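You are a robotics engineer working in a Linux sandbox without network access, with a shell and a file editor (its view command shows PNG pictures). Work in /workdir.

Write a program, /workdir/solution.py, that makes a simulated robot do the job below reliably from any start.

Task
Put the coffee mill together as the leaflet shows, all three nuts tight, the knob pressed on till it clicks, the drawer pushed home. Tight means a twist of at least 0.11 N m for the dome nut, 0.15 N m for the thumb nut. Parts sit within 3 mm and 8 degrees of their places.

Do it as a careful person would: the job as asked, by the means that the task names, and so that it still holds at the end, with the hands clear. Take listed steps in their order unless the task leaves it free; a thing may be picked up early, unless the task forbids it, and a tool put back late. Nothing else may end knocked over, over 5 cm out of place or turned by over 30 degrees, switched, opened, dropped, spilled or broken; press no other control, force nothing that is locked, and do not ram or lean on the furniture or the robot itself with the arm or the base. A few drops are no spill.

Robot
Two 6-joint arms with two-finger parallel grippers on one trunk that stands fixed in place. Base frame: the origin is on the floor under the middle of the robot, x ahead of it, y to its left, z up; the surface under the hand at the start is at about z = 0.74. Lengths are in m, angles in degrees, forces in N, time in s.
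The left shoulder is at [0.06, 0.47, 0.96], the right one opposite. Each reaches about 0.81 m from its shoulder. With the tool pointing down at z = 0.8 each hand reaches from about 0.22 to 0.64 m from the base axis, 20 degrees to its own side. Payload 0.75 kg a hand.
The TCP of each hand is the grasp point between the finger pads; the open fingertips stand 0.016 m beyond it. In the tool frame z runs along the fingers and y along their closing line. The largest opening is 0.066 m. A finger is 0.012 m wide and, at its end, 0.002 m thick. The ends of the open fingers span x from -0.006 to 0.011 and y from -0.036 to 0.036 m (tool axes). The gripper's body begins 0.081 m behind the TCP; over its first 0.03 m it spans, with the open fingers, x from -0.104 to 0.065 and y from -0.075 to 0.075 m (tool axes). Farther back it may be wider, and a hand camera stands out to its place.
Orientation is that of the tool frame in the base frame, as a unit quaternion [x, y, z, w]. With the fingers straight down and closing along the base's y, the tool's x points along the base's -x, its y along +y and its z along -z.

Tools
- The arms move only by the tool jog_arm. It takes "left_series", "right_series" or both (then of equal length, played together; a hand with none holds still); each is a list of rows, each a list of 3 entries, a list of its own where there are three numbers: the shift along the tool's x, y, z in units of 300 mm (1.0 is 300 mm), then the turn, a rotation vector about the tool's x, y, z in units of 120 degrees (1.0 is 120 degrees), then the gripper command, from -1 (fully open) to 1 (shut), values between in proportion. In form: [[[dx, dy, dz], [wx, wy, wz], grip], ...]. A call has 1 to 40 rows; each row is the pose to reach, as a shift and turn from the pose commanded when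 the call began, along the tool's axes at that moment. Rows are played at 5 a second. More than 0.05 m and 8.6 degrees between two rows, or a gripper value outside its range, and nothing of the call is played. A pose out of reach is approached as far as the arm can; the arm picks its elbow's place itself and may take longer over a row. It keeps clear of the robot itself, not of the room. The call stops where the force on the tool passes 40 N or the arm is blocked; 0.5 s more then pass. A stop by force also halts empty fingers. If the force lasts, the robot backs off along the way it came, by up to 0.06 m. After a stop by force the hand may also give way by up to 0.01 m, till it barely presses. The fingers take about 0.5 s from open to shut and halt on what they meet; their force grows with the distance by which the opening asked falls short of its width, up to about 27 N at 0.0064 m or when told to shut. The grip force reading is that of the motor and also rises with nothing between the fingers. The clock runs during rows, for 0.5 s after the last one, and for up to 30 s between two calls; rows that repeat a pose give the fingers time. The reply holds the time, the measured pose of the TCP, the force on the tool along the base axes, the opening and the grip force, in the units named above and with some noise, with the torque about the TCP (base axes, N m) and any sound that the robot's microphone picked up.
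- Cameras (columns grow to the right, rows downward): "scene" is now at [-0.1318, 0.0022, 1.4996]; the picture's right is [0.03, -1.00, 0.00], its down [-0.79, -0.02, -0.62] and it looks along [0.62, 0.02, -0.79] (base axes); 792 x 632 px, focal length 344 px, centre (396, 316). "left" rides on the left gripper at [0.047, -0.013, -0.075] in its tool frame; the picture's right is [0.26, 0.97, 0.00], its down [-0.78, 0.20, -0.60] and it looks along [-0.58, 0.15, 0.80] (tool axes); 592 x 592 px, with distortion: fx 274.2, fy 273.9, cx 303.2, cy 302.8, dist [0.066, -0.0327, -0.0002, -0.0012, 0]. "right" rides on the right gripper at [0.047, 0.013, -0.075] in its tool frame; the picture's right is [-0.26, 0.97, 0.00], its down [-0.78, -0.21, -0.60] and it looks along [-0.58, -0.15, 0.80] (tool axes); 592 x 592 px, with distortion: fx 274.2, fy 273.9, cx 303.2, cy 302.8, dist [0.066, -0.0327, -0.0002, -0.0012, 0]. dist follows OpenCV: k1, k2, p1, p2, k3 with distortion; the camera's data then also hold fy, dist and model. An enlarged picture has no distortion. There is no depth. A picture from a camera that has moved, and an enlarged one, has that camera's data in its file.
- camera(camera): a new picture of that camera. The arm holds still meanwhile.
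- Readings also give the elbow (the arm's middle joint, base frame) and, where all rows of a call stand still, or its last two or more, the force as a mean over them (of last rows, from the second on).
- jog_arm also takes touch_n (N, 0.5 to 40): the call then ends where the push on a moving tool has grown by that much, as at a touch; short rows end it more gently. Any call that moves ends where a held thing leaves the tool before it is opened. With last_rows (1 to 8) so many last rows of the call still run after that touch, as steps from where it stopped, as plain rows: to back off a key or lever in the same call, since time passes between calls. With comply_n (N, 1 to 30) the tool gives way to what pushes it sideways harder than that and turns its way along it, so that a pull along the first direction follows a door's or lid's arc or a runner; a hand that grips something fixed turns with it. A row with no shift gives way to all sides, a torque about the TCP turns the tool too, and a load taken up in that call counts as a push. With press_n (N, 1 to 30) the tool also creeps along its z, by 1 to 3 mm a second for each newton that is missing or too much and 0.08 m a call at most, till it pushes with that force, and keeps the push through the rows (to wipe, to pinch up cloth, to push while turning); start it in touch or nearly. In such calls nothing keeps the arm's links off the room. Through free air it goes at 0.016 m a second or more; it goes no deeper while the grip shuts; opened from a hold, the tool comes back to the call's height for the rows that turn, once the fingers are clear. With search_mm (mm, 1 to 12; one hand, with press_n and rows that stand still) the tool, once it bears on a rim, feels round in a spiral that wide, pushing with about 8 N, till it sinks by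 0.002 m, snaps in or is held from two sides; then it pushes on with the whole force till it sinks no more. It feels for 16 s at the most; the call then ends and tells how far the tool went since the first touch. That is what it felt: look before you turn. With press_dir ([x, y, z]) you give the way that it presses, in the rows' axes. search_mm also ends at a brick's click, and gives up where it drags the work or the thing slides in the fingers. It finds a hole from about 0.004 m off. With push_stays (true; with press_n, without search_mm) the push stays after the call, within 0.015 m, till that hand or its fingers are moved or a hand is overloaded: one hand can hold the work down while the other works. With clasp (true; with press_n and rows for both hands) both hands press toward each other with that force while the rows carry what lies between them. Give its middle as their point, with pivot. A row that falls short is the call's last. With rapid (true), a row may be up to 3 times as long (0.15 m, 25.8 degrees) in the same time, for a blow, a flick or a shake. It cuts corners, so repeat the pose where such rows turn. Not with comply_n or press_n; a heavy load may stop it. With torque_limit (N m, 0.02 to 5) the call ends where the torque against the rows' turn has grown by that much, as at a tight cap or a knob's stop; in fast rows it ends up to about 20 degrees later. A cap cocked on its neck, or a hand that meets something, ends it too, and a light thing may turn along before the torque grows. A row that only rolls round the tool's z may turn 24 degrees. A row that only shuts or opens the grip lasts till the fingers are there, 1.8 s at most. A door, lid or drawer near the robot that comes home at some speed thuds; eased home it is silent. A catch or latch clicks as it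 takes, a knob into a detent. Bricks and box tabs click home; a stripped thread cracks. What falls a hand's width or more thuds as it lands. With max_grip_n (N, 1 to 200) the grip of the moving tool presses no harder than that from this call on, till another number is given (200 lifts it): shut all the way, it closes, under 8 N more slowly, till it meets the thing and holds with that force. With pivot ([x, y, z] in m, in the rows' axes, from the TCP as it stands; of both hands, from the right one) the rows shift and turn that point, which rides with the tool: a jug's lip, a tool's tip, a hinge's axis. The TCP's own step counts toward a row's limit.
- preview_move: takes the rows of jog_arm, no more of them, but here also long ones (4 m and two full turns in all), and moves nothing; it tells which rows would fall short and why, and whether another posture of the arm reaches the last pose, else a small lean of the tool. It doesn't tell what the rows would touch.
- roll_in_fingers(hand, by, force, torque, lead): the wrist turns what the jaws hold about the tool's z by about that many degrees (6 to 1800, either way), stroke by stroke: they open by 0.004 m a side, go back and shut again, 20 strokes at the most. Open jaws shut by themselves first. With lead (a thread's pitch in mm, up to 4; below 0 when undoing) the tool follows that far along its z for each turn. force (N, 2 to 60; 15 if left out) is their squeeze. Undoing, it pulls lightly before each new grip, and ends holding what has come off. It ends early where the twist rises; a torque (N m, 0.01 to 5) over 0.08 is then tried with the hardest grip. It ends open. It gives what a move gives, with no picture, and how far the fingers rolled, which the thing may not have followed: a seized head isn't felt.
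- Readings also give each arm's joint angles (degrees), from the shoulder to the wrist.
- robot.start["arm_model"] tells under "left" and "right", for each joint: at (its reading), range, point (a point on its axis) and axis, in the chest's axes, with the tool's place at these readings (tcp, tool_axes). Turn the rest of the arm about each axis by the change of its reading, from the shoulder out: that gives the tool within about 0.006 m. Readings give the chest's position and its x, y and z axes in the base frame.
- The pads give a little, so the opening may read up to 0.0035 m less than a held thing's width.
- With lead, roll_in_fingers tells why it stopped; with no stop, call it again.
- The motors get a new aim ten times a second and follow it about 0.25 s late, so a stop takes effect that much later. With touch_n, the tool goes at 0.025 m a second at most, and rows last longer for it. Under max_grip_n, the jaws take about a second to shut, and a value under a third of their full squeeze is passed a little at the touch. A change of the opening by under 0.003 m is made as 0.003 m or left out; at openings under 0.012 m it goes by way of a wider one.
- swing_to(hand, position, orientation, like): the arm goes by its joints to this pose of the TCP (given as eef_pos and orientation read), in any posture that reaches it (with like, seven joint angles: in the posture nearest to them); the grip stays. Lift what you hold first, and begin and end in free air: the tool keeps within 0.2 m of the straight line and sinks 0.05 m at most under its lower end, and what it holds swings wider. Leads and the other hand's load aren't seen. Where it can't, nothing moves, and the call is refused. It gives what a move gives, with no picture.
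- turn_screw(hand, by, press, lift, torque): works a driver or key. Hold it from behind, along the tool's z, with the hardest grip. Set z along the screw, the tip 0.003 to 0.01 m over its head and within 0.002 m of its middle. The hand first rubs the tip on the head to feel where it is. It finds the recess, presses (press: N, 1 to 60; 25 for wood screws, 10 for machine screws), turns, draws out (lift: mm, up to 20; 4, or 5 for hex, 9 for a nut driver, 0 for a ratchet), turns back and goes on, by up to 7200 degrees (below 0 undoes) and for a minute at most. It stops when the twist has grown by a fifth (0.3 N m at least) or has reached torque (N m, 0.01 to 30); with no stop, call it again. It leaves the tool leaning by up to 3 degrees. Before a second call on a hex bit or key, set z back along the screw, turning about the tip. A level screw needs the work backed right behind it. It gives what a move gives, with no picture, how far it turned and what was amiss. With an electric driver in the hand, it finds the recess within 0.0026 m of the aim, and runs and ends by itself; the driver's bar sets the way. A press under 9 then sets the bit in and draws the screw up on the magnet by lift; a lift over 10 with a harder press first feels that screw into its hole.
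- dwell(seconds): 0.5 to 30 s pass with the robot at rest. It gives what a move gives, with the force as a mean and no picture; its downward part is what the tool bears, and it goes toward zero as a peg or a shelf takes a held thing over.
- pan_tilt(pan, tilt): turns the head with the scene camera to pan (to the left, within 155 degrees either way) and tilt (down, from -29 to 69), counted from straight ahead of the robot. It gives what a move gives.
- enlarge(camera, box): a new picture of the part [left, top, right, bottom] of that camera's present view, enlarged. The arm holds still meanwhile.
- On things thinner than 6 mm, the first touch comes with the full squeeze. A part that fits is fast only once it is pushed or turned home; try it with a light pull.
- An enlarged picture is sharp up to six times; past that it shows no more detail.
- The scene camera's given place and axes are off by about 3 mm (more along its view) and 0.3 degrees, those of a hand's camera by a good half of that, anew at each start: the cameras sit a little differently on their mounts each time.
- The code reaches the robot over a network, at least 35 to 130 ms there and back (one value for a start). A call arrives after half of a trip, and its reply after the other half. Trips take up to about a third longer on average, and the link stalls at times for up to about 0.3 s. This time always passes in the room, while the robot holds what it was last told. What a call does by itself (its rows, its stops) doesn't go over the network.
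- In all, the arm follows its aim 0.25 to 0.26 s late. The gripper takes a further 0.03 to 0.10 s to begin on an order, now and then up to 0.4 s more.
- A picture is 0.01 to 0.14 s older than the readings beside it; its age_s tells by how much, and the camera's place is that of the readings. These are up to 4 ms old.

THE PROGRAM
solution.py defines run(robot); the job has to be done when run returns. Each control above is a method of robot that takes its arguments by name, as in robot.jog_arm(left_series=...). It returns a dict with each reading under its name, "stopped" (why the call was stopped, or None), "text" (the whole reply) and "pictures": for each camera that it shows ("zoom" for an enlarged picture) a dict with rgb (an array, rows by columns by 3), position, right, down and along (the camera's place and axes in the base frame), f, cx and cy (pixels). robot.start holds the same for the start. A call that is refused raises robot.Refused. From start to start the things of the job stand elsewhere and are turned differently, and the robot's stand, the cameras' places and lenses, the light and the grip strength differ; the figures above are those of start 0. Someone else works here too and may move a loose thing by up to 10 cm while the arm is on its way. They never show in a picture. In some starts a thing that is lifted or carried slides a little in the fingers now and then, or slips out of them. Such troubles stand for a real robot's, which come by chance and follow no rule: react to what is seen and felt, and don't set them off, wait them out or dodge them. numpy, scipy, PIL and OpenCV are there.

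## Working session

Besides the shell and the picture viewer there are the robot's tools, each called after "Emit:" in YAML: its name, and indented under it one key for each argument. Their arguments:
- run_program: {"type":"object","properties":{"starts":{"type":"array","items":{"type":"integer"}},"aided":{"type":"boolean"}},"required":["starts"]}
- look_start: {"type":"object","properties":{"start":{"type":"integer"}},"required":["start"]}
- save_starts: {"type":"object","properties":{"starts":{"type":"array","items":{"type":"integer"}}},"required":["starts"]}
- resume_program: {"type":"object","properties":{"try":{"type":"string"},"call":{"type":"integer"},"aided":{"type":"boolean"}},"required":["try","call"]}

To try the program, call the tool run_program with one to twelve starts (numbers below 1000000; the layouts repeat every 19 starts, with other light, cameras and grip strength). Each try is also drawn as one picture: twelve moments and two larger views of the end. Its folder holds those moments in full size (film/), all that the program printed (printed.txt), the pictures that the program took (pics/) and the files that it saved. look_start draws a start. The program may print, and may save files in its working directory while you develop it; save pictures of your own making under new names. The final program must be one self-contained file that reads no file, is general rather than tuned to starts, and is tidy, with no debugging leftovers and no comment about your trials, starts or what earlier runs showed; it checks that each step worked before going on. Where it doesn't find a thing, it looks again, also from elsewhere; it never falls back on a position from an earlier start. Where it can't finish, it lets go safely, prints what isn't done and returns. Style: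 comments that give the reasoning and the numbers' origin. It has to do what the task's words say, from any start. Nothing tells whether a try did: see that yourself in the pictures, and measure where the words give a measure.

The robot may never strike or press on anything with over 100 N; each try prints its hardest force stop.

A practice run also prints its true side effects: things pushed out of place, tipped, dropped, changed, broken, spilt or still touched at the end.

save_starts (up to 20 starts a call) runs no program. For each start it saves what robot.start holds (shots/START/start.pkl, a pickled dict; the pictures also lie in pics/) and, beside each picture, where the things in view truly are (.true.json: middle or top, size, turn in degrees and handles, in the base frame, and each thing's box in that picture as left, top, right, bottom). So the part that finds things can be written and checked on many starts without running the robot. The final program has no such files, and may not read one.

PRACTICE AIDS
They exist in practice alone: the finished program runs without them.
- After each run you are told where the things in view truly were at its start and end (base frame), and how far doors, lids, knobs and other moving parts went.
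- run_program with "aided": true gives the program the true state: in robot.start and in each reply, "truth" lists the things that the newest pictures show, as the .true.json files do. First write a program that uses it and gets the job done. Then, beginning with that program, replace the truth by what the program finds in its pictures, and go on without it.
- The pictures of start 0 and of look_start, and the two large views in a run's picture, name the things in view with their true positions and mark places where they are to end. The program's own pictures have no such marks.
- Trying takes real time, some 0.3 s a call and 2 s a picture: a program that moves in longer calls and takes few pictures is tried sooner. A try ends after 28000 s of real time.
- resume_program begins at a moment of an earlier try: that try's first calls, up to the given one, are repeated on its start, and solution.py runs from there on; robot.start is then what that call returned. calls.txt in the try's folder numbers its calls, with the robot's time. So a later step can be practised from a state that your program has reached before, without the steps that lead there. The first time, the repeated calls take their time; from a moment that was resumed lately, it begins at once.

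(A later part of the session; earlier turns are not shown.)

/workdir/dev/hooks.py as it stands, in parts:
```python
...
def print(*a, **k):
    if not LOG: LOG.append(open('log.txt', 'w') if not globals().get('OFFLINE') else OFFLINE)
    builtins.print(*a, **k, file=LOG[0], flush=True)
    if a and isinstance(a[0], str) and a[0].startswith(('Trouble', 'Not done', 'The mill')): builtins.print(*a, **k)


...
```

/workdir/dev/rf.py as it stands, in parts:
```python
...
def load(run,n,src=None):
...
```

```bash
cd /workdir; cat src/h_hands.py src/g_survey.py
```

```text
# ---------------------------------------------------------------- picking and putting

HOVER = 0.045  # a descent this long lets the arm settle on its line, and the camera sees past the part
# Where a thing is to go: to any of the goals, by a descent from height. The hand also has to be free
# with the thing moved as in "also", and of the pieces in "shun". grips and arms narrow the choice.
Target = namedtuple("Target", "goals height also grips arms shun", defaults=(HOVER, (), None, None, ()))
Plan = namedtuple("Plan", "arm grip goal cost")


class Hands:
    """Chooses how to hold a thing, picks it up and puts it down."""

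    def __init__(self, bench, survey):
        self.bench, self.survey = bench, survey

    @staticmethod
    def effort(arm, tools, height):
        """Strain at the tool poses and above them, and a charge for tilting the hand."""
        strain = np.maximum(arm.strain(tools), arm.strain(shift(z=height) @ tools))
        lowest = (tools[..., 2, :3] @ HAND.corners.T).min(-1) + tools[..., 2, 3]
        return np.where(lowest > TABLE, strain + ((np.pi - lean_of(tools)) / (40 * DEG)) ** 2, np.inf)

    def room(self, arm, tool, width, height, obstacles, least=1.5 * MM):
        """The wider of two openings with which the hand can come down on a tool pose, else None."""
        for spare in (16 * MM, 8 * MM)[width == CASE.grips[0].width:]:
            gap = min(width + spare, arm.OPEN)
            rooms = (self.bench.clearance(arm, arm.links.inverse(shift(z=z) @ tool), gap, obstacles, 0.01)
                     for z in np.r_[0, 0.008, np.arange(0.02, height, 0.02), height])
            if all(table > least - MM and rest > least for table, rest in rooms):
                return gap
        return None

    def plan(self, thing, start, target, limit=np.inf, alone=False):
        """The easiest way to take a thing from start to a target in one grip, or None. With start None
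        the thing is held already. With alone, the other things do not count."""
        kind, goals, arms = thing.kind, np.array(target.goals), target.arms or self.bench.arms
        options = target.grips or kind.grips_at(start)
        tools, moves = np.array([grip.tool for grip in options]), [np.eye(4), *target.also]
        costs = np.array([np.mean([self.effort(arm, goals[:, None] @ move @ tools, target.height) for move in moves], 0)
                          + (0 if start is None else self.effort(arm, start @ tools, HOVER)) for arm in arms])
        others, known = [] if alone else self.bench.obstacles(thing, *self.bench.arms), {}

        def free(arm, place, grip, height, shun=()):
            tool = place @ grip.tool
            key = (arm, *tool.round(4).flat)
            if key not in known:
                itself = [] if start is None else [(kind.shape, place)]
                known[key] = self.room(arm, tool, grip.width, height, [*others, *itself, *shun]) is not None
            return known[key]

        for index in np.argsort(costs, axis=None)[:np.count_nonzero(costs < limit)]:
            a, n, g = np.unravel_index(index, costs.shape)
            arm, grip = arms[a], options[g]
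            if (start is None or free(arm, start, grip, HOVER)) and all(
                    free(arm, goals[n] @ move, grip, target.height, target.shun) for move in moves):
                return Plan(arm, grip, goals[n], costs[a, n, g])
        return None

    # -------- taking and letting go

    def close_look(self, arm, thing, shifts, rivals=()):
        """Measure a loose thing in this arm's own frame. rivals are other poses that it may have."""
        def doubt():
            if kind is CASE:
                return Doubt(thing, shifts * 0.8, (0.6, 0.6, 1.5))
            turning = kind.period or not upright(thing.pose)
            return Doubt(thing, (shifts, shifts, 1.5), (0.5, 0.5, shifts if turning else 0), thing.corners.mean(0))

        kind, guesses, fits = thing.kind, [thing.local, *rivals], []
        points = np.vstack([carry(shift(*side) @ guess, kind.shape.corners) for guess in guesses
                            for side in product((-2 * shifts * MM, 2 * shifts * MM), repeat=2)])
        picture = self.bench.snap(arm, None if kind is CASE else points)
        for thing.local in guesses:
            support = self.bench.measure([picture], [doubt()])[thing]
            # The few edges of a guess that is mostly hidden prove little.
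            fits.append((support * min(self.bench.shown(picture, kind.shape, thing.pose, thing) / 0.4, 1), thing.local))
        support, thing.local = max(fits, key=lambda fit: fit[0])
        if support < 0.5:
            thing.local = guesses[0]
            self.survey.refuted.append((kind, guesses[0]))
            raise Trouble(f"the {kind.name} is not where it was seen")

    def pick(self, thing, plan):
        """Close the jaws on a thing. It is looked at again on the way down, as it may have been moved."""
        arm, grip = plan.arm, plan.grip
        arm.opening = arm.OPEN
        for _ in range(3):
            aimed = thing.pose @ grip.tool
            self.bench.travel(arm, shift(z=HOVER) @ aimed)
            self.close_look(arm, thing, 5, self.survey.perches(thing))
            change = offset(aimed, thing.pose @ grip.tool)
            if norm(change[:2]) < 8 * MM and norm(change[3:]) < 10 * DEG:
                break
        arm.reach(thing.pose @ grip.tool)
        opening = self.room(arm, thing.pose @ grip.tool, grip.width, HOVER, self.bench.obstacles(), least=-2 * MM)
        if opening is None:
            raise Trouble(f"there is no room for the fingers round the {thing.kind.name}")
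        arm.opening = opening
        arm.creep(shift(z=18 * MM) @ thing.pose @ grip.tool, fine=0, pace=4 * MM)
        self.close_look(arm, thing, 2)
        tool = thing.pose @ grip.tool
        if arm.creep(tool, fine=np.inf, pace=3 * MM) > 5 * MM:
            raise Trouble(f"the fingers met something above the {thing.kind.name}")
        print('pick', thing.kind.name, arm.side, 'miss', ((inv(tool) @ arm.pose)[:3, 3] / MM).round(1), (rotvec(inv(tool) @ arm.pose) / DEG).round(1))  # dev
        arm.set_opening(0.0)
        print('gap', arm.gap, grip.width)  # dev
        # The pads give, so the opening reads up to 3.5 mm less than the width.
        if not -5 * MM < arm.gap - grip.width < 2.5 * MM:
            raise Trouble(f"the jaws missed the {thing.kind.name}")
        thing.attach(arm)
        if thing.kind is not CASE:
            # The jaws have drawn the part into their middle.
            thing.local = shift(y=-carry(thing.local @ grip.tool, PAD)[1]) @ thing.local

    def lift(self, thing, plan):
        self.pick(thing, plan)
        self.bench.retreat(plan.arm, HOVER)
        if not self.see_held(thing):
            raise Trouble(f"the {thing.kind.name} has slipped in the fingers")

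    @staticmethod
    def held_doubt(thing, scale=1.0):
        """A held thing can slide along the pads and swing about the closing line."""
        return Doubt(thing, np.array([2, 0.5, 2]) * scale, np.array([1.5, 4, 4 if thing.kind.period else 1]) * scale, PAD)

    def see_held(self, thing):
        """Measure how a thing sits in the fingers. Tells whether it could be made out."""
        arm, before, fits = thing.parent, thing.local, []
        if arm.gap < 3 * MM:
            raise Trouble(f"the {thing.kind.name} has slipped out of the fingers")
        # If it is not as it was taken, it may have slid, or swung about the closing line.
        swung = [nudged(before, np.array([0, 0, 0, 0, angle * DEG, 0]), PAD) for angle in range(-80, 81, 20)]
        for guesses, scale, enough in (([before], 1, 0.7), ([before], 3, 0.6), (swung, 3, 0.45)):
            picture = self.bench.snap(arm, np.vstack([carry(arm.pose @ guess, thing.kind.shape.corners) for guess in guesses]))
            for thing.local in guesses:
                fits.append((self.bench.measure([picture], [self.held_doubt(thing, scale)])[thing] - 0.05 * (guesses is swung), thing.local))
            support, thing.local = max(fits, key=lambda fit: fit[0])
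            if support > enough:
                return True
        thing.local = before
        return False

    def let_go(self, arm, *but):
        """Open as wide as there is room for, because the arm swings by 4 mm as it starts upward."""
        others = self.bench.obstacles(*but)
        arm.set_opening(arm.gap + next((spare for spare in (24 * MM, 16 * MM) if self.bench.clearance(
            arm, arm.posture, arm.gap + spare, others, 0.01)[1] > 3 * MM), 10 * MM))
        self.bench.retreat(arm, HOVER)
        arm.opening = arm.OPEN

    def release(self, thing, parent=None):
        arm = thing.parent
        arm.hold()
        thing.attach(parent)
        self.let_go(arm, thing)

    # -------- moving things about the table

    def free_spots(self, thing, rest, keep_out=(), margin=0.03):
        """For each place on the table that is free by a margin, the poses that a thing can have there in that rest.
        Places near to it, to the mill and to the robot come first."""
        shape = thing.kind.shape
        rest = shift(*-carry(rest, shape.middle)[:2], TABLE) @ rest
        turned = np.array(twins(np.eye(4), 0)) @ rest
        outlines = np.array([carry(spot, shape.skin[::3])[:, :2] for spot in turned])
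        others = self.bench.obstacles(thing) + list(keep_out)
        taken = KDTree(np.vstack([carry(at, other.skin)[:, :2] for other, at in others]))
        ends = thing.pose[:2, 3], self.bench.the(CASE).pose[:2, 3]
        places = product(np.arange(0.26, 0.6, 0.03), np.arange(-0.45, 0.46, 0.03))
        for x, y in sorted(places, key=lambda p: norm(p - ends[0]) + norm(p - ends[1]) + 2 * abs(p[0] - 0.33)):
            free = self.survey.on_table(outlines + (x, y), 0.025).all(1)
            free &= np.isinf(taken.query(outlines + (x, y), distance_upper_bound=margin)[0]).all(1)
            spots = list(shift(x, y) @ turned[free])
            if spots and gap_between([(shape, spots[0])], others, 0.02) >= 0.02:
                yield spots

    @staticmethod
    def rest_of(thing):
        return min(thing.kind.rests, key=lambda rest: abs(lean_of(rest) - lean_of(thing.pose)))

    def set_down(self, thing, goal):
        """Lower a held thing till the table bears it, and let go."""
        arm = thing.parent
        self.bench.travel(arm, shift(z=HOVER) @ goal @ inv(thing.local))
        self.see_held(thing)
        left = arm.creep(shift(z=-3 * MM) @ goal @ inv(thing.local), thing.local[:3, 3], fine=10 * MM, pace=2.5 * MM)
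        print('down', left / MM)  # dev
        self.release(thing)
        thing.local = shift(z=TABLE - carry(goal, thing.kind.shape.corners)[:, 2].min()) @ goal

    def set_aside(self, thing, keep_out=(), shun=()):
        """Take a loose thing to a free spot, off the pieces in keep_out, where the hand has room even
        with the pieces in shun."""
        for limit in (6, np.inf):
            for spots in self.free_spots(thing, self.rest_of(thing), keep_out):
                plan = self.plan(thing, thing.pose, Target(spots, shun=shun), limit)
                if plan is not None:
                    self.lift(thing, plan)
                    return self.set_down(thing, plan.goal)
        raise Trouble(f"there is no free spot for the {thing.kind.name}")

    def put_back(self, thing):
        """Set a held thing down on the table: if possible well clear of everything and the right way up,
        at worst as it hangs in the fingers."""
        arm, grips = thing.parent, [Grip(inv(thing.local), thing.parent.gap)]
        for limit, margin, rest in product((6, np.inf), (0.07, 0.03), [*thing.kind.rests, pose(thing.pose)]):
            # If it has slid, the fingertips may reach the table before it does.
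            lowest = min(carry(rest @ at, shape.corners)[:, 2].min() for shape, at in [
                (thing.kind.shape, np.eye(4)), *arm.pieces(grips[0].tool, arm.OPEN)[:2]])
            for spots in self.free_spots(thing, shift(z=2 * MM - lowest) @ rest, margin=margin):
                plan = self.plan(thing, None, Target(spots, grips=grips, arms=[arm]), limit)
                if plan is not None:
                    return self.set_down(thing, plan.goal)
        raise Trouble(f"there is no free spot for the {thing.kind.name}")

    def fetch(self, thing, target):
        """Lift a thing with a grip that suits the target. While there is none, it is first set down
        where another grip or the other hand can take it."""
        if thing.local is None:
            raise Trouble(f"the {thing.kind.name} is not to be seen")
        for _ in range(4):
            plan = self.plan(thing, thing.pose, target)
            # Setting down and picking up again is reckoned as an effort of 2.
            step = self.relay(thing, target, plan.cost - 2 if plan else np.inf) if plan is None or plan.cost > 4.5 else None
            if step is None and plan is None:
                break
            if step is None:
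                print('plan', thing.kind.name, plan.arm.side, round(plan.cost, 2), 'tilt', round(180 - lean_of(thing.pose @ plan.grip.tool) / DEG), round(180 - lean_of(plan.grip.tool) / DEG))  # dev
                self.lift(thing, plan)
                return plan
            print('relay', thing.kind.name, step.arm.side, step.goal[:3, 3] / MM, round(lean_of(step.goal) / DEG), round(step.cost, 1))  # dev
            self.lift(thing, step)
            self.set_down(thing, step.goal)
        self.survey.refuted.append((thing.kind, thing.pose))
        raise Trouble(f"no hand can take the {thing.kind.name} to its place")

    def estimator(self, thing, target):
        """A function that tells for many poses at once the least effort between each and the target.
        Whether the hand has room is checked at the target only."""
        plans = [self.plan(thing, None, target._replace(grips=[grip], arms=[arm]), 10)
                 for arm, grip in product(self.bench.arms, target.grips)]
        return lambda poses: np.min([np.full(len(poses), np.inf)] + [
            plan.cost + self.effort(plan.arm, poses @ plan.grip.tool, HOVER) for plan in plans if plan], 0)

    def relay(self, thing, target, limit):
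        """A plan to the spot by way of which the target is reached with the least effort, if that is under
        limit. Where there is no such spot, the thing is taken to where it is easy to handle."""
        kind, choices = thing.kind, []
        if lean_of(thing.pose) > 150 * DEG:
            # A thing on its head is tipped onto its side, about the line that suits a hand best.
            leaning = [grip for grip in kind.lying_grips if abs(lean_of(grip.tool) - 40 * DEG) < DEG]
            plan = self.plan(thing, None, Target(twins(thing.pose, kind.period), grips=leaning))
            thing.local = plan.goal if plan else thing.local
        there = self.estimator(thing, Target([thing.pose], grips=kind.grips_at(thing.pose)))
        for rest in (rest for rest in kind.rests if lean_of(rest) < lean_of(thing.pose) + 30 * DEG):
            spots = np.array(sum(self.free_spots(thing, rest), []))
            onward = self.estimator(thing, target._replace(grips=target.grips or kind.grips_at(rest)))(spots)
            handy = np.linalg.norm(np.abs(spots[:, :2, 3]) - (0.35, 0.25), axis=1)
            choices += zip(there(spots), onward, handy, spots)
        best = None
        for first, second, _, spot in sorted(choices, key=lambda choice: choice[0] + choice[1])[:600:3]:
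            if first + second >= limit:
                break
            plan = self.plan(thing, thing.pose, Target([spot]), limit - second)
            onward = plan and self.plan(thing, spot, target, limit - plan.cost)
            if onward:
                best, limit = plan, plan.cost + onward.cost - 0.5
        if limit == np.inf:
            spots = [choice[3] for choice in sorted(choices, key=lambda choice: choice[0] + 30 * choice[2])[:100]]
            return self.plan(thing, thing.pose, Target(spots))
        return best


# ---------------------------------------------------------------- finding things

class Survey:
    """Finds the table, and on it the things whose place is not known."""

    # Large things come first: what they cover is then no longer mistaken for a small thing.
    ROUNDS = ((LEAFLET,), (CASE,), (HOPPER, BLOCK), (DRAWER, KNOB, RING, CRANK),
              (COLLAR, DOME_NUT, SPRING, BUSH, THUMB_NUT, THUMB_NUT), (CONE,))

    def __init__(self, bench):
        self.bench, self.edges, self.refuted = bench, None, []
        self.eye = np.array(bench.robot.start["pictures"]["scene"]["position"])
        bench.things = [Thing(kind) for kinds in self.ROUNDS for kind in kinds]

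    def on_table(self, points, margin):
        """Which of the points are over the table, by at least margin."""
        return (points[..., :2] @ self.edges[:, :2].T + self.edges[:, 2] < -margin).all(-1)

    def scene(self):
        """The table as the scene camera sees it, pieced together from four times enlarged tiles."""
        robot = self.bench.robot
        whole = Picture(robot.camera(camera="scene")["pictures"]["scene"])
        pixels = whole.pixels(carry(inv(whole.pose), list(product((0.18, 0.8), (-0.6, 0.7), (TABLE, TABLE + 0.1)))))
        low, high, tile = np.maximum(pixels.min(0), 0), np.minimum(pixels.max(0), whole.size), whole.size // 4
        count = np.ceil((high - low) / tile).astype(int)
        first = np.clip((low + high - count * tile) // 2, 0, whole.size - count * tile).astype(int)
        tiles = []
        for row, column in np.ndindex(*count[::-1]):
            (left, top), (right, bottom) = first + tile * (column, row), first + tile * (column + 1, row + 1)
            part = robot.enlarge(camera="scene", box=[int(n) for n in (left, top, right, bottom)])["pictures"]["zoom"]
            # Each tile is exposed by itself, so its brighter half is matched to the whole picture.
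            small = cv2.resize(part["rgb"], tuple(tile), interpolation=cv2.INTER_AREA) + 1.0
            gains = (whole.rgb[top:bottom, left:right] + 1.0) / small
            gain = np.median(gains[small.sum(2) >= np.median(small.sum(2))], 0)
            tiles.append({**part, "rgb": np.clip(part["rgb"] * gain, 0, 255).astype(np.uint8)})
        rows = [np.hstack([part["rgb"] for part in tiles[n:n + count[0]]]) for n in range(0, len(tiles), count[0])]
        return Picture({**tiles[0], "rgb": np.vstack(rows)})

    def find_table(self, picture):
        """The table's outline is the hull of the largest stretch of wood."""
        cell = 4 * MM
        wood = (picture.from_above(picture.colours()["wood"], TABLE, cell) > 0.5).astype(np.uint8)
        count, labels, stats, _ = cv2.connectedComponentsWithStats(cv2.morphologyEx(
            cv2.morphologyEx(wood, cv2.MORPH_CLOSE, np.ones((3, 3))), cv2.MORPH_OPEN, np.ones((7, 7))))
        if count < 2:
            raise Trouble("the table is not to be seen")
        self.edges = ConvexHull(np.argwhere(labels == 1 + stats[1:, cv2.CC_STAT_AREA].argmax()) * cell + FIELD[0]).equations

    @staticmethod
    def on_top(top, points):
        return (np.abs(carry(inv(top.pose), points)[..., :2]) < top.kind.shape.high[:2] + 2 * MM).all(-1)

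    def perches(self, thing):
        """Where else a thing may be that was taken to be on the table: on a top, in the same line of sight."""
        sight = self.eye - carry(thing.pose, thing.kind.mark)
        for top in self.bench.placed:
            rise = TABLE + TOPS.get(top.kind, 0) - thing.corners[:, 2].min()
            place = shift(*sight * rise / sight[2]) @ thing.pose
            if top is not thing and rise > 8 * MM and self.on_top(top, carry(place, thing.kind.shape.middle)):
                yield place

    def spots(self, picture, mask, kind, height, top):
        """The few places where a kind's mark may be: peaks of a mask at that height."""
        cell = max(kind.patch / 6, 1.5 * MM)
        share = cv2.GaussianBlur(picture.from_above(mask, TABLE + height, cell), (0, 0), 0.7 * kind.patch / cell)
        peaks = (share > 0.06) & (share >= cv2.dilate(share, np.ones((9, 9))))
        places = (np.argwhere(peaks) * cell + FIELD[0])[np.argsort(-share[peaks])]
        places = np.c_[places, np.full(len(places), TABLE + height)]
        places = places[self.on_top(top, places) if top else self.on_table(places, 0.012)]
        if kind.grips:
            # The parts are within the arms' reach.
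            places = places[np.any([np.linalg.norm(places - arm.links.shoulder, axis=1) < 0.83 for arm in self.bench.arms], 0)]
        places = places[:40]
        return [place for n, place in enumerate(places) if all(norm(place - p) > kind.patch for p in places[:n])][:12 if kind is CONE else 6]

    @staticmethod
    def rough(picture, kind, rest, spot):
        """The best pose with the mark near spot, by trying all turns and shifts in a small picture."""
        shape = kind.shape
        part = picture.around(spot, shape.radius + norm(kind.mark - shape.middle), 70)
        back, rest = inv(part.pose), shift(*-carry(rest, kind.mark)) @ rest
        rates = np.array([part.pixels(carry(back, spot + step)) - part.pixels(carry(back, spot)) for step in np.eye(3)[:2] * MM])
        reach = (0.9 * kind.patch + 3 * MM) / MM
        steps = np.array(list(product(np.linspace(-reach, reach, 15), repeat=2)))
        period = kind.period if lean_of(rest) < DEG or lean_of(rest) > 179 * DEG else 2 * np.pi
        found = []
        # The leaflet faces the robot.
        for yaw in np.arange(-150, -29, 5) * DEG if kind is LEAFLET else np.arange(0, max(period, DEG), 10 * DEG):
            at = standing(*spot, yaw) @ rest
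            sight = Sight(part, shape, lambda x, at=at: back @ at)
            sight.sample(NONE, 90)
            scores = sight.likeness(NONE, 4, steps @ rates)
            found.append((scores.max(), shift(*steps[scores.argmax()] * MM) @ at))
        return max(found, key=lambda guess: guess[0])

    def fine(self, picture, kind, guess):
        """Fit a guess. Tells how well the edges then agree, and the pose."""
        middle = carry(guess, kind.shape.middle)
        part = picture.around(middle, kind.shape.radius, 150)
        back = inv(part.pose)
        doubt = Doubt(Thing(kind, guess), np.array([1, 1, 0]) * (1 + 0.04 * kind.shape.radius / MM), (0, 0, 4), middle)
        screens = [(shape, lambda x, at=back @ at: at, MM) for shape, at in self.bench.obstacles() + picture.fingers]
        sight, whole = (Sight(part, kind.shape, lambda x: back @ doubt.local(x), s) for s in (screens, []))
        x = refine([sight], search([sight], np.zeros(3), np.diag(doubt.spread), 900), doubt.spread, (3, 2, 1.5))[0]
        sight.sample(x, 10 ** 4)
        whole.sample(x, 10 ** 4)
        # What is mostly hidden counts for less, and so does what leaves clear edges unexplained.
        shown = min(len(sight.points) / max(0.6 * len(whole.points), 1), 1)
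        drawn = np.zeros(part.rgb.shape[:2], np.uint8)
        drawn[tuple(np.rint(part.pixels(carry(sight.place(x), sight.points))).astype(int).T[::-1])] = 1
        edges = part.edge_maps(0).max(0) ** 4 * cv2.dilate(part.covered([(kind.shape, doubt.local(x))]), np.ones((13, 13)))
        explained = (edges * cv2.dilate(drawn, np.ones((5, 5)))).sum() / (edges.sum() + 1e-6)
        return sight.likeness(x, 0)[0] * shown * (0.5 + 0.5 * explained), doubt.local(x)

    def find(self, picture, rounds=ROUNDS + ROUNDS[3:], top=None, former=()):
        """Seek in a picture all things whose place is not known: on the table, or on a top. former lists
        the kinds and poses of things that have been seen before."""
        def others():
            return [thing.piece for thing in self.bench.placed if thing is not top]

        colours, floor = picture.colours(), TOPS[top.kind] if top else 0
        for kinds in rounds:
            missing = [thing for thing in self.bench.things if thing.local is None and thing.kind in kinds]
            if not missing:
                continue
            free, found = cv2.dilate(picture.covered(others() + picture.fingers), np.ones((9, 9))) == 0, []
            if top:
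                # A top is plain, so whatever differs from it is a candidate.
                free &= picture.covered([top.piece]) > 0
                if not free.any():
                    return
                colours = dict.fromkeys(colours, np.abs(picture.rgb - np.median(picture.rgb[free], 0)).sum(2) > 50)
            for kind in {thing.kind for thing in missing}:
                guesses = [self.rough(picture, kind, rest, spot) for rest in kind.rests for spot in self.spots(
                    picture, colours[kind.colour] & free, kind, floor + carry(rest, kind.mark)[2], top)]
                guesses += [(np.inf, at) for sort, at in former if sort is kind]
                for _, guess in sorted(guesses, key=lambda guess: -guess[0])[:10]:
                    score, place = self.fine(picture, kind, guess)
                    # Parts mostly stand upright, and a place that a close look has refuted is less likely.
                    score -= 0.04 * (lean_of(place) > 30 * DEG and kind is not KNOB) + 0.1 * sum(
                        sort is kind and norm(offset(at, place)[:3]) < 0.015 for sort, at in self.refuted)
                    found.append((score, kind, place))
            for score, kind, place in sorted(found, key=lambda f: -f[0]):
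                thing = next((thing for thing in missing if thing.kind is kind and thing.local is None), None)
                self.rated(score, kind, place, thing)  # dev
                middle = carry(place, [kind.shape.middle])
                taken = any(shape.distance(carry(inv(at), middle), 1) < 4 * MM for shape, at in others())
                # True fits score 0.4 to 0.8, the leaflet with its print 0.33 or more; false ones stay under 0.3.
                if thing and not taken and score > (0.2 if kind is LEAFLET else 0.32):
                    thing.local = place

    @property
    def missing(self):
        return [thing for thing in self.bench.things if thing.local is None]

    def overview(self):
        """Forget where the loose things were, and find them anew with the scene camera."""
        bench, case = self.bench, self.bench.the(CASE)
        for arm in bench.arms:
            bench.park(arm)
        bench.tell(bench.robot.pan_tilt(pan=0, tilt=48))
        picture = self.scene()
        if self.edges is None:
            self.find_table(picture)
        loose = {thing: thing.local for thing in bench.placed if thing.parent is None and thing.kind.grips}
        riders = [thing for thing in bench.things if thing is not case and thing.rides_on(case)]
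        bench.things = [thing for thing in bench.things if thing not in riders]
        for thing in loose:
            thing.local = None
        self.find(picture, self.ROUNDS[:2])
        bench.things += riders
        if case in loose:
            # The mill may hide much of the case, and it looks the same from both ends.
            flips = [loose[case]] if case.local is None else [case.local, case.local @ spin(z=np.pi)]
            case.local = min(flips, key=lambda flip: abs(offset(flip, loose[case])[5]))
        if case.local is None:
            raise Trouble("the case is not to be seen")
        bench.see_opening(picture)
        self.find(picture, former=[(thing.kind, inv(bench.scene_error) @ at) for thing, at in loose.items()])
        for thing in loose.keys() & set(self.missing):
            # What is merely hidden now still is where it was.
            if bench.shown(picture, thing.kind.shape, loose[thing]) < 0.7:
                thing.local = loose[thing]
        for thing in bench.placed:
            if thing.parent is None and (thing not in loose or thing.local is not loose[thing]) and thing.kind.grips:
                thing.local = bench.scene_error @ thing.local

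    def look_closer(self):
        """Seek what is still missing with the hand cameras: in the blind spots, then on the tops."""
        bench = self.bench
        tops = [(top.pose[:3, 3] + UP * TOPS[top.kind], top) for top in bench.placed if top.kind in TOPS]
        for point, top in [(point, None) for point in self.blind_spots()] + tops:
            for arm in sorted(bench.arms, key=lambda arm: norm(arm.links.shoulder - point)):
                tool = bench.viewpoint(arm, point, 0.2, tilt=5 * DEG) if any(t.kind.grips for t in self.missing) else None
                if tool is not None:
                    bench.travel(arm, tool)
                    self.find(bench.snap(arm), top=top)

    def blind_spots(self):
        """Where the scene camera cannot look: behind the taller things, and at the foot of the platform."""
        eye = self.eye
        tops = [carry(thing.pose, thing.kind.shape.middle * [1, 1, 0]) + UP * height for thing in self.bench.placed
                for kind, height in ((CASE, 0.11), (HOPPER, 0.05), (DRAWER, 0.05)) if thing.kind is kind and thing.parent is None]
        return [eye + (top - eye) * (eye[2] - TABLE) / (eye[2] - top[2]) for top in tops] + [
            np.array([0.24, y, TABLE]) for y in (0.35, 0.1, -0.1, -0.35)]
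```

```bash
cd /workdir; grep -n "rated ring\|rated knob\|rated cone" runs/050_start43/log.txt; grep " fit \(7\|28\|4[0-7]\) " runs/050_start43/log.txt | cut -c1-200; cat dev/m.py; python dev/m.py 050_start43 4 420 7 28 40 41 42 44 46 47; ls shots | head -30; python - <<'E'
import json,glob
for f in glob.glob('/workdir/shots/5/pics/*scene*.true.json'):
    for t in json.load(open(f)) if isinstance(json.load(open(f)),list) else json.load(open(f)).get('things',[]):
        print(t['name'],t['centre'],t['tilt'])
E
```

```text
7:  rated knob 0.47 [319.3  52.9] 82 79
9:  rated ring burr 0.25 [625.9   3.9] 180 -90
16:  rated cone burr 0.41 [361.4 393.8] 96 -75
17:  rated ring burr 0.47 [405.3 286. ] 180 166
42:  rated knob 0.46 [286.8 -15.7] 82 39
43:  rated ring burr 0.45 [405.  286.3] 180 153
55:  rated cone burr 0.42 [361.6 394.7] 96 -75
183:  rated ring burr 0.45 [405.3 285.2] 180 153
184:  rated knob 0.43 [337.5 206.2] 82 142
193:  rated cone burr 0.38 [353.5 334.2] 96 -171
295:  rated ring burr 0.45 [406.6 286.3] 180 155
296:  rated knob 0.43 [337.5 206.3] 82 142
323:  rated ring burr 0.46 [407.7 286.1] 180 180
324:  rated knob 0.43 [337.5 206.2] 82 142
359:  rated ring burr 0.46 [407.5 286.1] 180 -156
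360:  rated knob 0.42 [337.5 206.3] 82 142
 fit 7 call 30 t 79.0: knob [ -5.1 -10.8  1.6] [-0.2 0. -3.5] | knob:0.29(400)
 fit 28 call 194 t 359.0: cone burr [-5.1 -1.3 0.1] [ 0. 0. -4.] | cone:0.35(364)
 fit 40 call 309 t 557.3: ring burr [ 1.4 1.7 -1. ] [-0.1 0. -0.8] | ring:0.74(335)
 fit 41 call 312 t 559.7: ring burr [ 0.3 0.1 -0.8] [-0.1 0. -0. ] | ring:0.66(341)
 fit 42 call 334 t 593.4: ring burr [0.6 0.6 0.8] [-0. -0.1 0. ] | ring:0.76(335)
 fit 43 call 337 t 595.8: ring burr [-0.1 0.1 -0.8] [-0.1 0.1 0. ] | ring:0.65(340)
 fit 44 call 370 t 665.4: ring burr [-0.1 1.  0.9] [ 0. -0.2 -0.9] | ring:0.75(334)
 fit 45 call 373 t 667.9: ring burr [-0.1 -0.1 -0.9] [-0.  0.1 0. ] | ring:0.65(340)
 fit 46 call 412 t 757.5: ring burr [0.2 0.9 0.7] [ 0. -0.1 -1. ] | ring:0.74(335)
 fit 47 call 415 t 759.9: ring burr [-2.1 -0.  2.1] [-0.  0.1 0. ] | ring:0.73(339)
import sys,glob
sys.path.insert(0,'/workdir/dev')
from PIL import Image, ImageDraw
# m.py run cols height n1 n2 ... : montage of overlays
run,cols,h=sys.argv[1],int(sys.argv[2]),int(sys.argv[3])
ims=[]
for n in sys.argv[4:]:
    f=glob.glob(f'/workdir/runs/{run}/ov{int(n):03d}*')[0] if n.isdigit() else glob.glob(f'/workdir/runs/{run}/{n}*')[0]
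    im=Image.open(f).convert('RGB'); im=im.resize((im.size[0]*h//im.size[1],h),Image.LANCZOS); ImageDraw.Draw(im).text((3,3),n,fill=(255,0,255)); ims.append(im)
rows=[ims[i:i+cols] for i in range(0,len(ims),cols)]
W=Image.new('RGB',(max(sum(i.size[0] for i in r) for r in rows),h*len(rows)))
for y,r in enumerate(rows):
    x=0
    for i in r: W.paste(i,(x,y*h)); x+=i.size[0]
W.save('/tmp/m.png')
0
1
10
11
12
13
14
15
16
17
18
2
3
4
5
6
7
8
9
mill case [0.498, 0.101, 0.786] 0
cone burr [0.291, 0.321, 0.749] 96
ring burr [0.366, 0.174, 0.751] 0
bean hopper [0.484, -0.135, 0.759] 0
shaft bush [0.53, 0.449, 0.749] 0
burr spring [0.278, 0.376, 0.748] 0
thrust collar [0.45, -0.276, 0.744] 0
mill crank [0.304, -0.159, 0.752] 0
grounds drawer [0.38, 0.479, 0.76] 0
thumb nut [0.368, -0.036, 0.751] 0
thumb nut [0.264, 0.068, 0.751] 0
dome nut [0.336, -0.279, 0.748] 0
crank knob [0.316, 0.066, 0.753] 81
parts block [0.394, 0.33, 0.752] 0
coffee mill leaflet [0.699, 0.063, 0.873] 0
```

View /tmp/m.png

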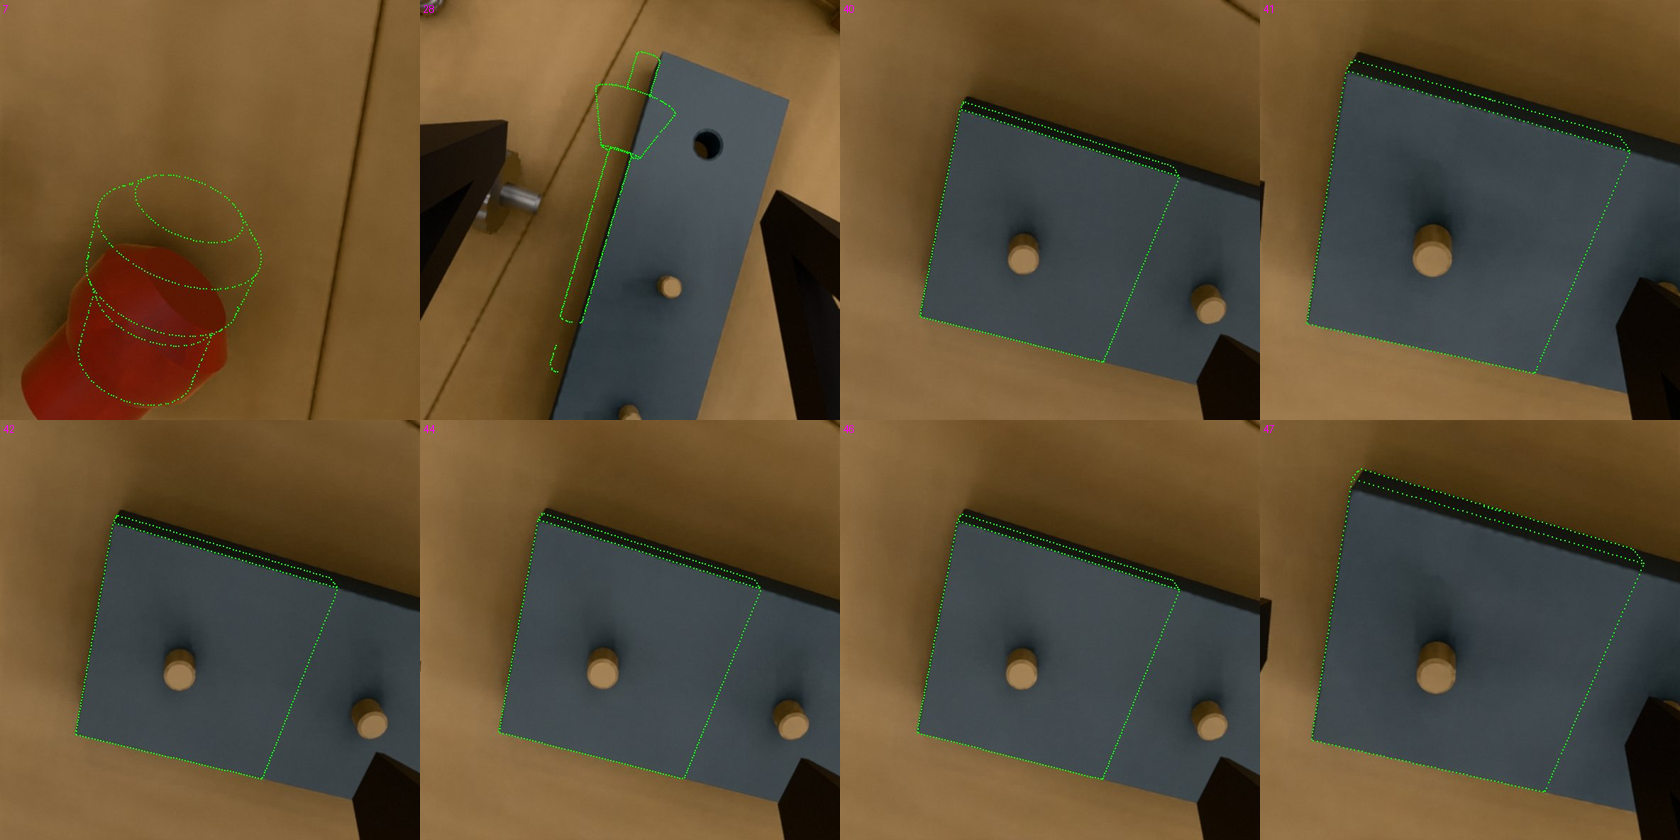

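```bash
cd /workdir; sed -n 1,125p src/c_vision.py; ls dev; cat dev/st.py; head -24 runs/050_start43/log.txt | cut -c1-150; ls runs/050_start43/pics | head -30; cat runs/050_start43/pics/002*.json | head -30
```

```text
# ---------------------------------------------------------------- pictures

FIELD = np.array([[0.15, -0.7], [1.0, 0.8]])  # corners of the area in which things are sought


class Picture:
    """A picture without distortion. given is the camera's pose as told, pose as it is believed to be."""

    def __init__(self, data):
        self.rgb = np.ascontiguousarray(data["rgb"])
        self.f, self.centre = data["f"], np.array([data["cx"], data["cy"]], float)
        if data.get("dist") is not None:
            lens = np.array([[self.f, 0, self.centre[0]], [0, data["fy"], self.centre[1]], [0, 0, 1]])
            ideal = np.array([[self.f, 0, self.centre[0]], [0, self.f, self.centre[1]], [0, 0, 1]])
            self.rgb = cv2.undistort(self.rgb, lens, np.array(data["dist"]), None, ideal)
        # The given centre counts from the picture's corner, array indices from the first pixel's middle.
        self.centre = self.centre - 0.5
        axes = np.array([data["right"], data["down"], data["along"]]).T
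        self.pose = self.given = pose(Rotation.from_matrix(axes).as_matrix(), data["position"])
        self.size = np.array(self.rgb.shape[1::-1])
        self.fingers, self._slopes, self._maps = [], None, None

    def pixels(self, points):
        """Pixels of points that are given in the camera's frame."""
        return self.f * points[..., :2] / np.maximum(points[..., 2:], 1e-3) + self.centre

    def rays(self, pixels):
        flat = (np.asarray(pixels, float) - self.centre) / self.f
        return np.concatenate([flat, np.ones_like(flat[..., :1])], -1)

    def around(self, point, radius, size):
        """The part of the picture round a point, shrunk if need be so that radius is size pixels."""
        point = carry(inv(self.pose), point)
        reach = self.f * radius / point[2]
        low, high = (np.clip(self.pixels(point) + side * (1.8 * reach + 12), [0, 0], self.size).astype(int) for side in (-1, 1))
        return self.part(low, high, min(size / reach, 1))

    def coarse(self, point, detail):
        """The picture, shrunk if need be so that a detail of that size at a point is 2 pixels at most."""
        scale = 2 * norm(point - self.pose[:3, 3]) / max(self.f * detail, 1e-9)
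        return self.part(np.zeros(2, int), self.size, scale) if scale < 1 else self

    def part(self, low, high, scale):
        part = copy(self)
        part.rgb = cv2.resize(self.rgb[low[1]:high[1], low[0]:high[0]], None, fx=scale, fy=scale, interpolation=cv2.INTER_AREA)
        part.f, part.centre = self.f * scale, (self.centre - low + 0.5) * scale - 0.5
        part.size, part._slopes, part._maps = np.array(part.rgb.shape[1::-1]), None, None
        return part

    def colours(self):
        """A mask for each of the parts' colours. The light is evened out on the table's wood first.
        Hues are in degrees; the limits lie between those that the materials show."""
        def split(rgb):
            hue, saturation, value = cv2.split(cv2.cvtColor(rgb, cv2.COLOR_RGB2HSV))
            return (hue + 60) % 360 - 60, saturation, value

        smooth = cv2.GaussianBlur(self.rgb.astype(np.float32), (0, 0), 1.0)
        h, s, v = split(smooth)
        wood = (h > 28) & (h < 46) & (s > 0.35) & (s < 0.75) & (v > 80)
        if wood.mean() > 0.02:
            h, s, v = split(smooth * (np.float32([150, 115, 68]) / np.median(smooth[wood], 0)))
        return {"dull": (s * v < 0.72 * cv2.blur(s * v, (81, 81))) | (v < 0.8 * cv2.blur(v, (81, 81))),
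                "wood": (h > 30) & (h < 44) & (s > 0.38) & (s < 0.8) & (v > 70),
                "black": (v < 65) & (s * v < 22),
                "grey": ((s < 0.3) | (h > 160) & (h < 240)) & (v > 65),
                "red": (h > -20) & (h < 14) & (s > 0.5) & (v > 50),
                "brown": (h > 8) & (h < 29) & (s > 0.3) & (s * v > 22) & (v > 45),
                "brass": (h > 35) & (h < 58) & (s > 0.62) & (s * v > 95)}

    def covered(self, pieces):
        """Mask of the pixels that show the pieces, given as (shape, pose)."""
        mask = np.zeros(self.rgb.shape[:2], np.uint8)
        for shape, at in pieces:
            for corners in (carry(inv(self.pose) @ at, lump) for lump in shape.lumps):
                if (corners[:, 2] > 0.005).sum() > 2:
                    cv2.fillConvexPoly(mask, cv2.convexHull(self.pixels(corners[corners[:, 2] > 0.005]).astype(np.int32)), 1)
        return mask

    def from_above(self, mask, height, cell):
        """A mask as it maps onto a level plane, in cells of that size; rows count along x from FIELD's corner."""
        plane = (inv(self.pose) @ shift(*FIELD[0], height))[:3, [1, 0, 3]] * [cell, cell, 1]
        lens = np.array([[self.f, 0, self.centre[0]], [0, self.f, self.centre[1]], [0, 0, 1]])
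        size = tuple(int(n) for n in np.ptp(FIELD, axis=0)[::-1] / cell)
        flat = cv2.warpPerspective(mask.astype(np.float32), lens @ plane, size, flags=cv2.INTER_LINEAR | cv2.WARP_INVERSE_MAP)
        return flat * (plane[2, 0] * np.arange(size[0]) + plane[2, 1] * np.arange(size[1])[:, None] + plane[2, 2] > 0.02)

    def slopes(self):
        """Colour gradients along x and y, in units of the picture's grain."""
        if self._slopes is None:
            # A logarithm makes an edge in the shade count like one in the light.
            smooth = np.log(cv2.GaussianBlur(self.rgb.astype(np.float32), (0, 0), 1.0) + 25)
            grey = smooth.mean(2, keepdims=True)
            smooth = grey + 1.5 * (smooth - grey)
            gx, gy = cv2.Scharr(smooth, -1, 1, 0) / 32, cv2.Scharr(smooth, -1, 0, 1) / 32
            grain = max(np.median(np.sqrt((gx ** 2 + gy ** 2).sum(2))), 0.004)
            self._slopes = gx / grain, gy / grain
        return self._slopes

    def edge_maps(self, blur):
        """For eight directions, how surely an edge with that normal runs near each pixel."""
        if self._maps is None:
            gx, gy = self.slopes()
            across = [np.sqrt(((gx * np.cos(a) + gy * np.sin(a)) ** 2).sum(2))
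                      for a in np.arange(8, dtype=np.float32) * np.pi / 8]
            net = [np.maximum(across[k] - 1.2 * across[(k + 4) % 8] - 0.7, 0) for k in range(8)]
            self._maps = {0: np.array([n / (n + 3) for n in net], np.float32)}
        if blur not in self._maps:
            disc = cv2.getStructuringElement(cv2.MORPH_ELLIPSE, (2 * (blur // 2) + 1,) * 2)
            self._maps[blur] = np.array([cv2.GaussianBlur(cv2.dilate(m, disc), (0, 0), blur / 2)
                                         for m in self._maps[0]])
        return self._maps[blur]

    def profiles(self, pixels, normals, reach):
        """Edge strength along each normal, in half pixels from -reach to reach."""
        along = np.arange(-reach, reach + 0.25, 0.5)
        tangents = normals[:, ::-1] * [-1, 1]
        total = 0
        for side in (-2, 0, 2):
            at = (pixels + side * tangents)[:, None] + along[None, :, None] * normals[:, None]
            at = at.astype(np.float32)
            gx, gy = (cv2.remap(g, at[..., 0], at[..., 1], cv2.INTER_LINEAR) for g in self.slopes())
            total = total + gx * normals[:, None, :1] + gy * normals[:, None, 1:]
        return along, np.sqrt((total ** 2).sum(2)) / 3
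base.py
bias.py
blob.py
build.sh
caseP.pkl
cs.py
d1.py
d2.py
dry.sh
e1.py
e2.py
e3.py
e4.py
e5.pkl
e5.py
e6.py
e7.py
e8.py
e9.py
ed.py
f1.pkl
f1.py
f2.py
f3.py
f4.pkl
f4.py
f5.py
f6.py
f7.py
f8.py
f9.py
g1.py
g2.py
h1.py
h2.py
hooks.py
i1.py
lg.sh
m.py
m0.png
m1.png
mont.py
old
p1.py
resume.py
rf.py
st.py
sv.py
t.py
t_cap.py
t_drawer.py
t_full.py
viz.py
x1.py
x2.py
x3.py
x4.py
x5.py
x6.py
x7.py
x_common.py
yaws.py
z0.pkl
"""offline job from a state pkl + the things of a fit pkl:  from st import *; job=state('040_start18','s07',99)"""
import sys; sys.argv=sys.argv[:1]+[a for a in sys.argv[1:] if a=='-v']
src=open('/workdir/dev/p1.py').read().split("if __name__")[0]; exec(src)
OUT=[]
def state(run,name,fit=None):
    r=Fake(0); job=load_state(base64.b64encode(zlib.compress(open(f'/workdir/runs/{run}/state_{name}.pkl','rb').read())),r); r.bench=b=job.bench
    job.survey.eye=np.array(r.start['pictures']['scene']['position']); job.mill=Mill(job.hands); job.nuts=Nuts(job.mill)
    if fit:
        d=pickle.load(open(f'/workdir/runs/{run}/fit{fit:03d}.pkl','rb')); old=b.things; b.things=[]
        for k,l,p in d['things']: t=next(t for t in old if t.kind.name==k and t not in b.things); t.local=l; b.things.append(t)
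        for t,(_,_,p) in zip(b.things,d['things']): t.parent=None if p is None else b.things[p] if isinstance(p,int) else b.arms[p=='right']
        for i,axes,spread,pivot,x in d['doubts']: b.things[i].local=nudged(b.things[i].local,x@axes,pivot)
        for a,(s,P,g) in zip(b.arms,d['arms']):
            q=a.links.inverse(P); a.joints=q-a.zero; a.settle(a.links.forward(a.joints)); a.command=a.read.copy(); a.gap=g
            if any(t.parent is a for t in b.things): r.width[s]=g; r.open[s]=a.opening=0
    return job
  rated leaflet 0.38 [1027.6  564.3] 0 -90
  rated case 0.64 [504.1 104.1] 0 90
  opening -1 54 0.04 17
  rated hopper 0.71 [ 489.1 -131.1] 0 67
  rated parts block 0.34 [833.1   3.3] 0 2
  rated crank 0.75 [ 324.6 -187.7] 0 116
  rated knob 0.47 [319.3  52.9] 82 79
  rated drawer 0.34 [674.3 -47.5] 0 180
  rated ring burr 0.25 [625.9   3.9] 180 -90
  rated collar 0.79 [ 454.2 -272.1] 0 0
  rated thumb nut 0.76 [270.4  71.5] 0 0
  rated thumb nut 0.75 [373.5 -32.8] 0 0
  rated bush 0.71 [538.8 453.7] 0 0
  rated spring 0.37 [ 781.4 -141.8] 90 -100
  rated dome nut 0.32 [802.8 227.3] 90 -80
  rated cone burr 0.41 [361.4 393.8] 96 -75
  rated ring burr 0.47 [405.3 286. ] 180 166
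 fit 1 call 16 t 37.2: case [-3.4 -1.3 0.1] [-1.7 1.8 3. ] | case:0.91(400)
  opening -1 45 0.02 31
calib [ 0.   0.  -0.  -1.4 -0.3 -2.4 -0.   0.   0.   0.  -0.   0. ] [-2.3 -0.2] [-0.  -0.   0.   0.  -0.1  0.1]
 fit 2 call 18 t 40.8: case [-1.6 -1.6 -1.2] [-0.3 0. -0.3] | case:0.97(400)
  opening -1 2 0.01 32
calib [ 0.1 -0.1 -0.1 -1.8 -0.1 -1.6 -0.   0.  -0.   0.  -0.  -0. ] [-3.   0.7] [-0.2 -0.4 -0.1 -0.  -0.5  0. ]
 fit 3 call 20 t 47.2: case [0.4 0.4 0.8] [-0.2 -0. -0.1] | case:0.89(399)
000_left.json
000_left.png
000_right.json
000_right.png
000_scene.json
000_scene.png
007_scene.json
007_scene.png
008_zoom.json
008_zoom.png
009_zoom.json
009_zoom.png
010_zoom.json
010_zoom.png
011_zoom.json
011_zoom.png
012_zoom.json
012_zoom.png
013_zoom.json
013_zoom.png
014_zoom.json
014_zoom.png
015_zoom.json
015_zoom.png
018_left.json
018_left.png
020_left.json
020_left.png
023_left.json
023_left.pngcat: 'runs/050_start43/pics/002*.json': No such file or directory
```

```bash
cd /workdir; cat dev/sv.py; for r in runs/*; do [ -f $r/pics/010_zoom.png ] && [ -f $r/pics/007_scene.png ] && echo -n "$(basename $r) "; done; python - <<'E'
from PIL import Image
ims=[Image.open(f'/workdir/runs/050_start{s}/pics/007_scene.png').crop((100,130,700,480)) for s in (43,40,53,54)]
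W=Image.new('RGB',(1200,700))
for k,i in enumerate(ims): W.paste(i,(600*(k%2),350*(k//2)))
W.resize((1800,1050),Image.LANCZOS).save('/tmp/m.png')
E
```

```text
"""offline survey data"""
import sys,json,glob,os
sys.path.insert(0,'/workdir/dev')
from rf import *
RUNS=sorted(glob.glob('/workdir/runs/03[34]_start*'))
def data(path):
    d=json.load(open(path)); d['rgb']=np.array(Image.open(path[:-5]+'.png').convert('RGB')); return d
def truths(run):
    n=int(run.split('start')[1])%19; T={}
    for f in glob.glob(f'/workdir/shots/{n}/pics/*.true.json')+glob.glob(run+'/pics/*.true.json'):
        for t in json.load(open(f))['things']:
            if t['name'] in TRUE_NAMES and t['centre'][0]<1: T[(t['name'],*t['centre'])]=t
    return [Thing(TRUE_NAMES[t['name']],true_pose(t)) for t in T.values()]
def mosaic(run):
    whole=data(sorted(glob.glob(run+'/pics/*scene.json'))[1]); tiles=[data(f) for f in sorted(glob.glob(run+'/pics/*zoom.json'))]
    out=[]
    for t in tiles:
        x,y=int(round(whole['cx']-t['cx']/4)),int(round(whole['cy']-t['cy']/4))
        small=cv2.resize(t['rgb'],None,fx=.25,fy=.25,interpolation=cv2.INTER_AREA).astype(float); ref=whole['rgb'][y:y+158,x:x+198]
        gain=np.median(((ref+1.)/(small+1)).reshape(-1,3)[small.mean(2).ravel()>=np.median(small.mean(2))],0)
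        out.append(np.clip(t['rgb']*gain,0,255).astype(np.uint8))
    n=len(out)//2
    return Picture({**tiles[0],'rgb':np.vstack([np.hstack(out[:n]),np.hstack(out[n:])])})
033_start19 034_start20 034_start21 034_start22 034_start23 034_start24 034_start25 034_start26 034_start27 034_start28 034_start29 034_start30 034_start31 035_start0 035_start2 035_start3 035_start8 036_start5 036_start6 036_start7 037_start1 037_start3 037_start5 037_start6 038_start1 038_start10 038_start5 038_start6 040_start1 040_start10 040_start17 040_start18 041_start1 041_start10 041_start17 041_start18 050_start40 050_start43 050_start53 050_start54 
```

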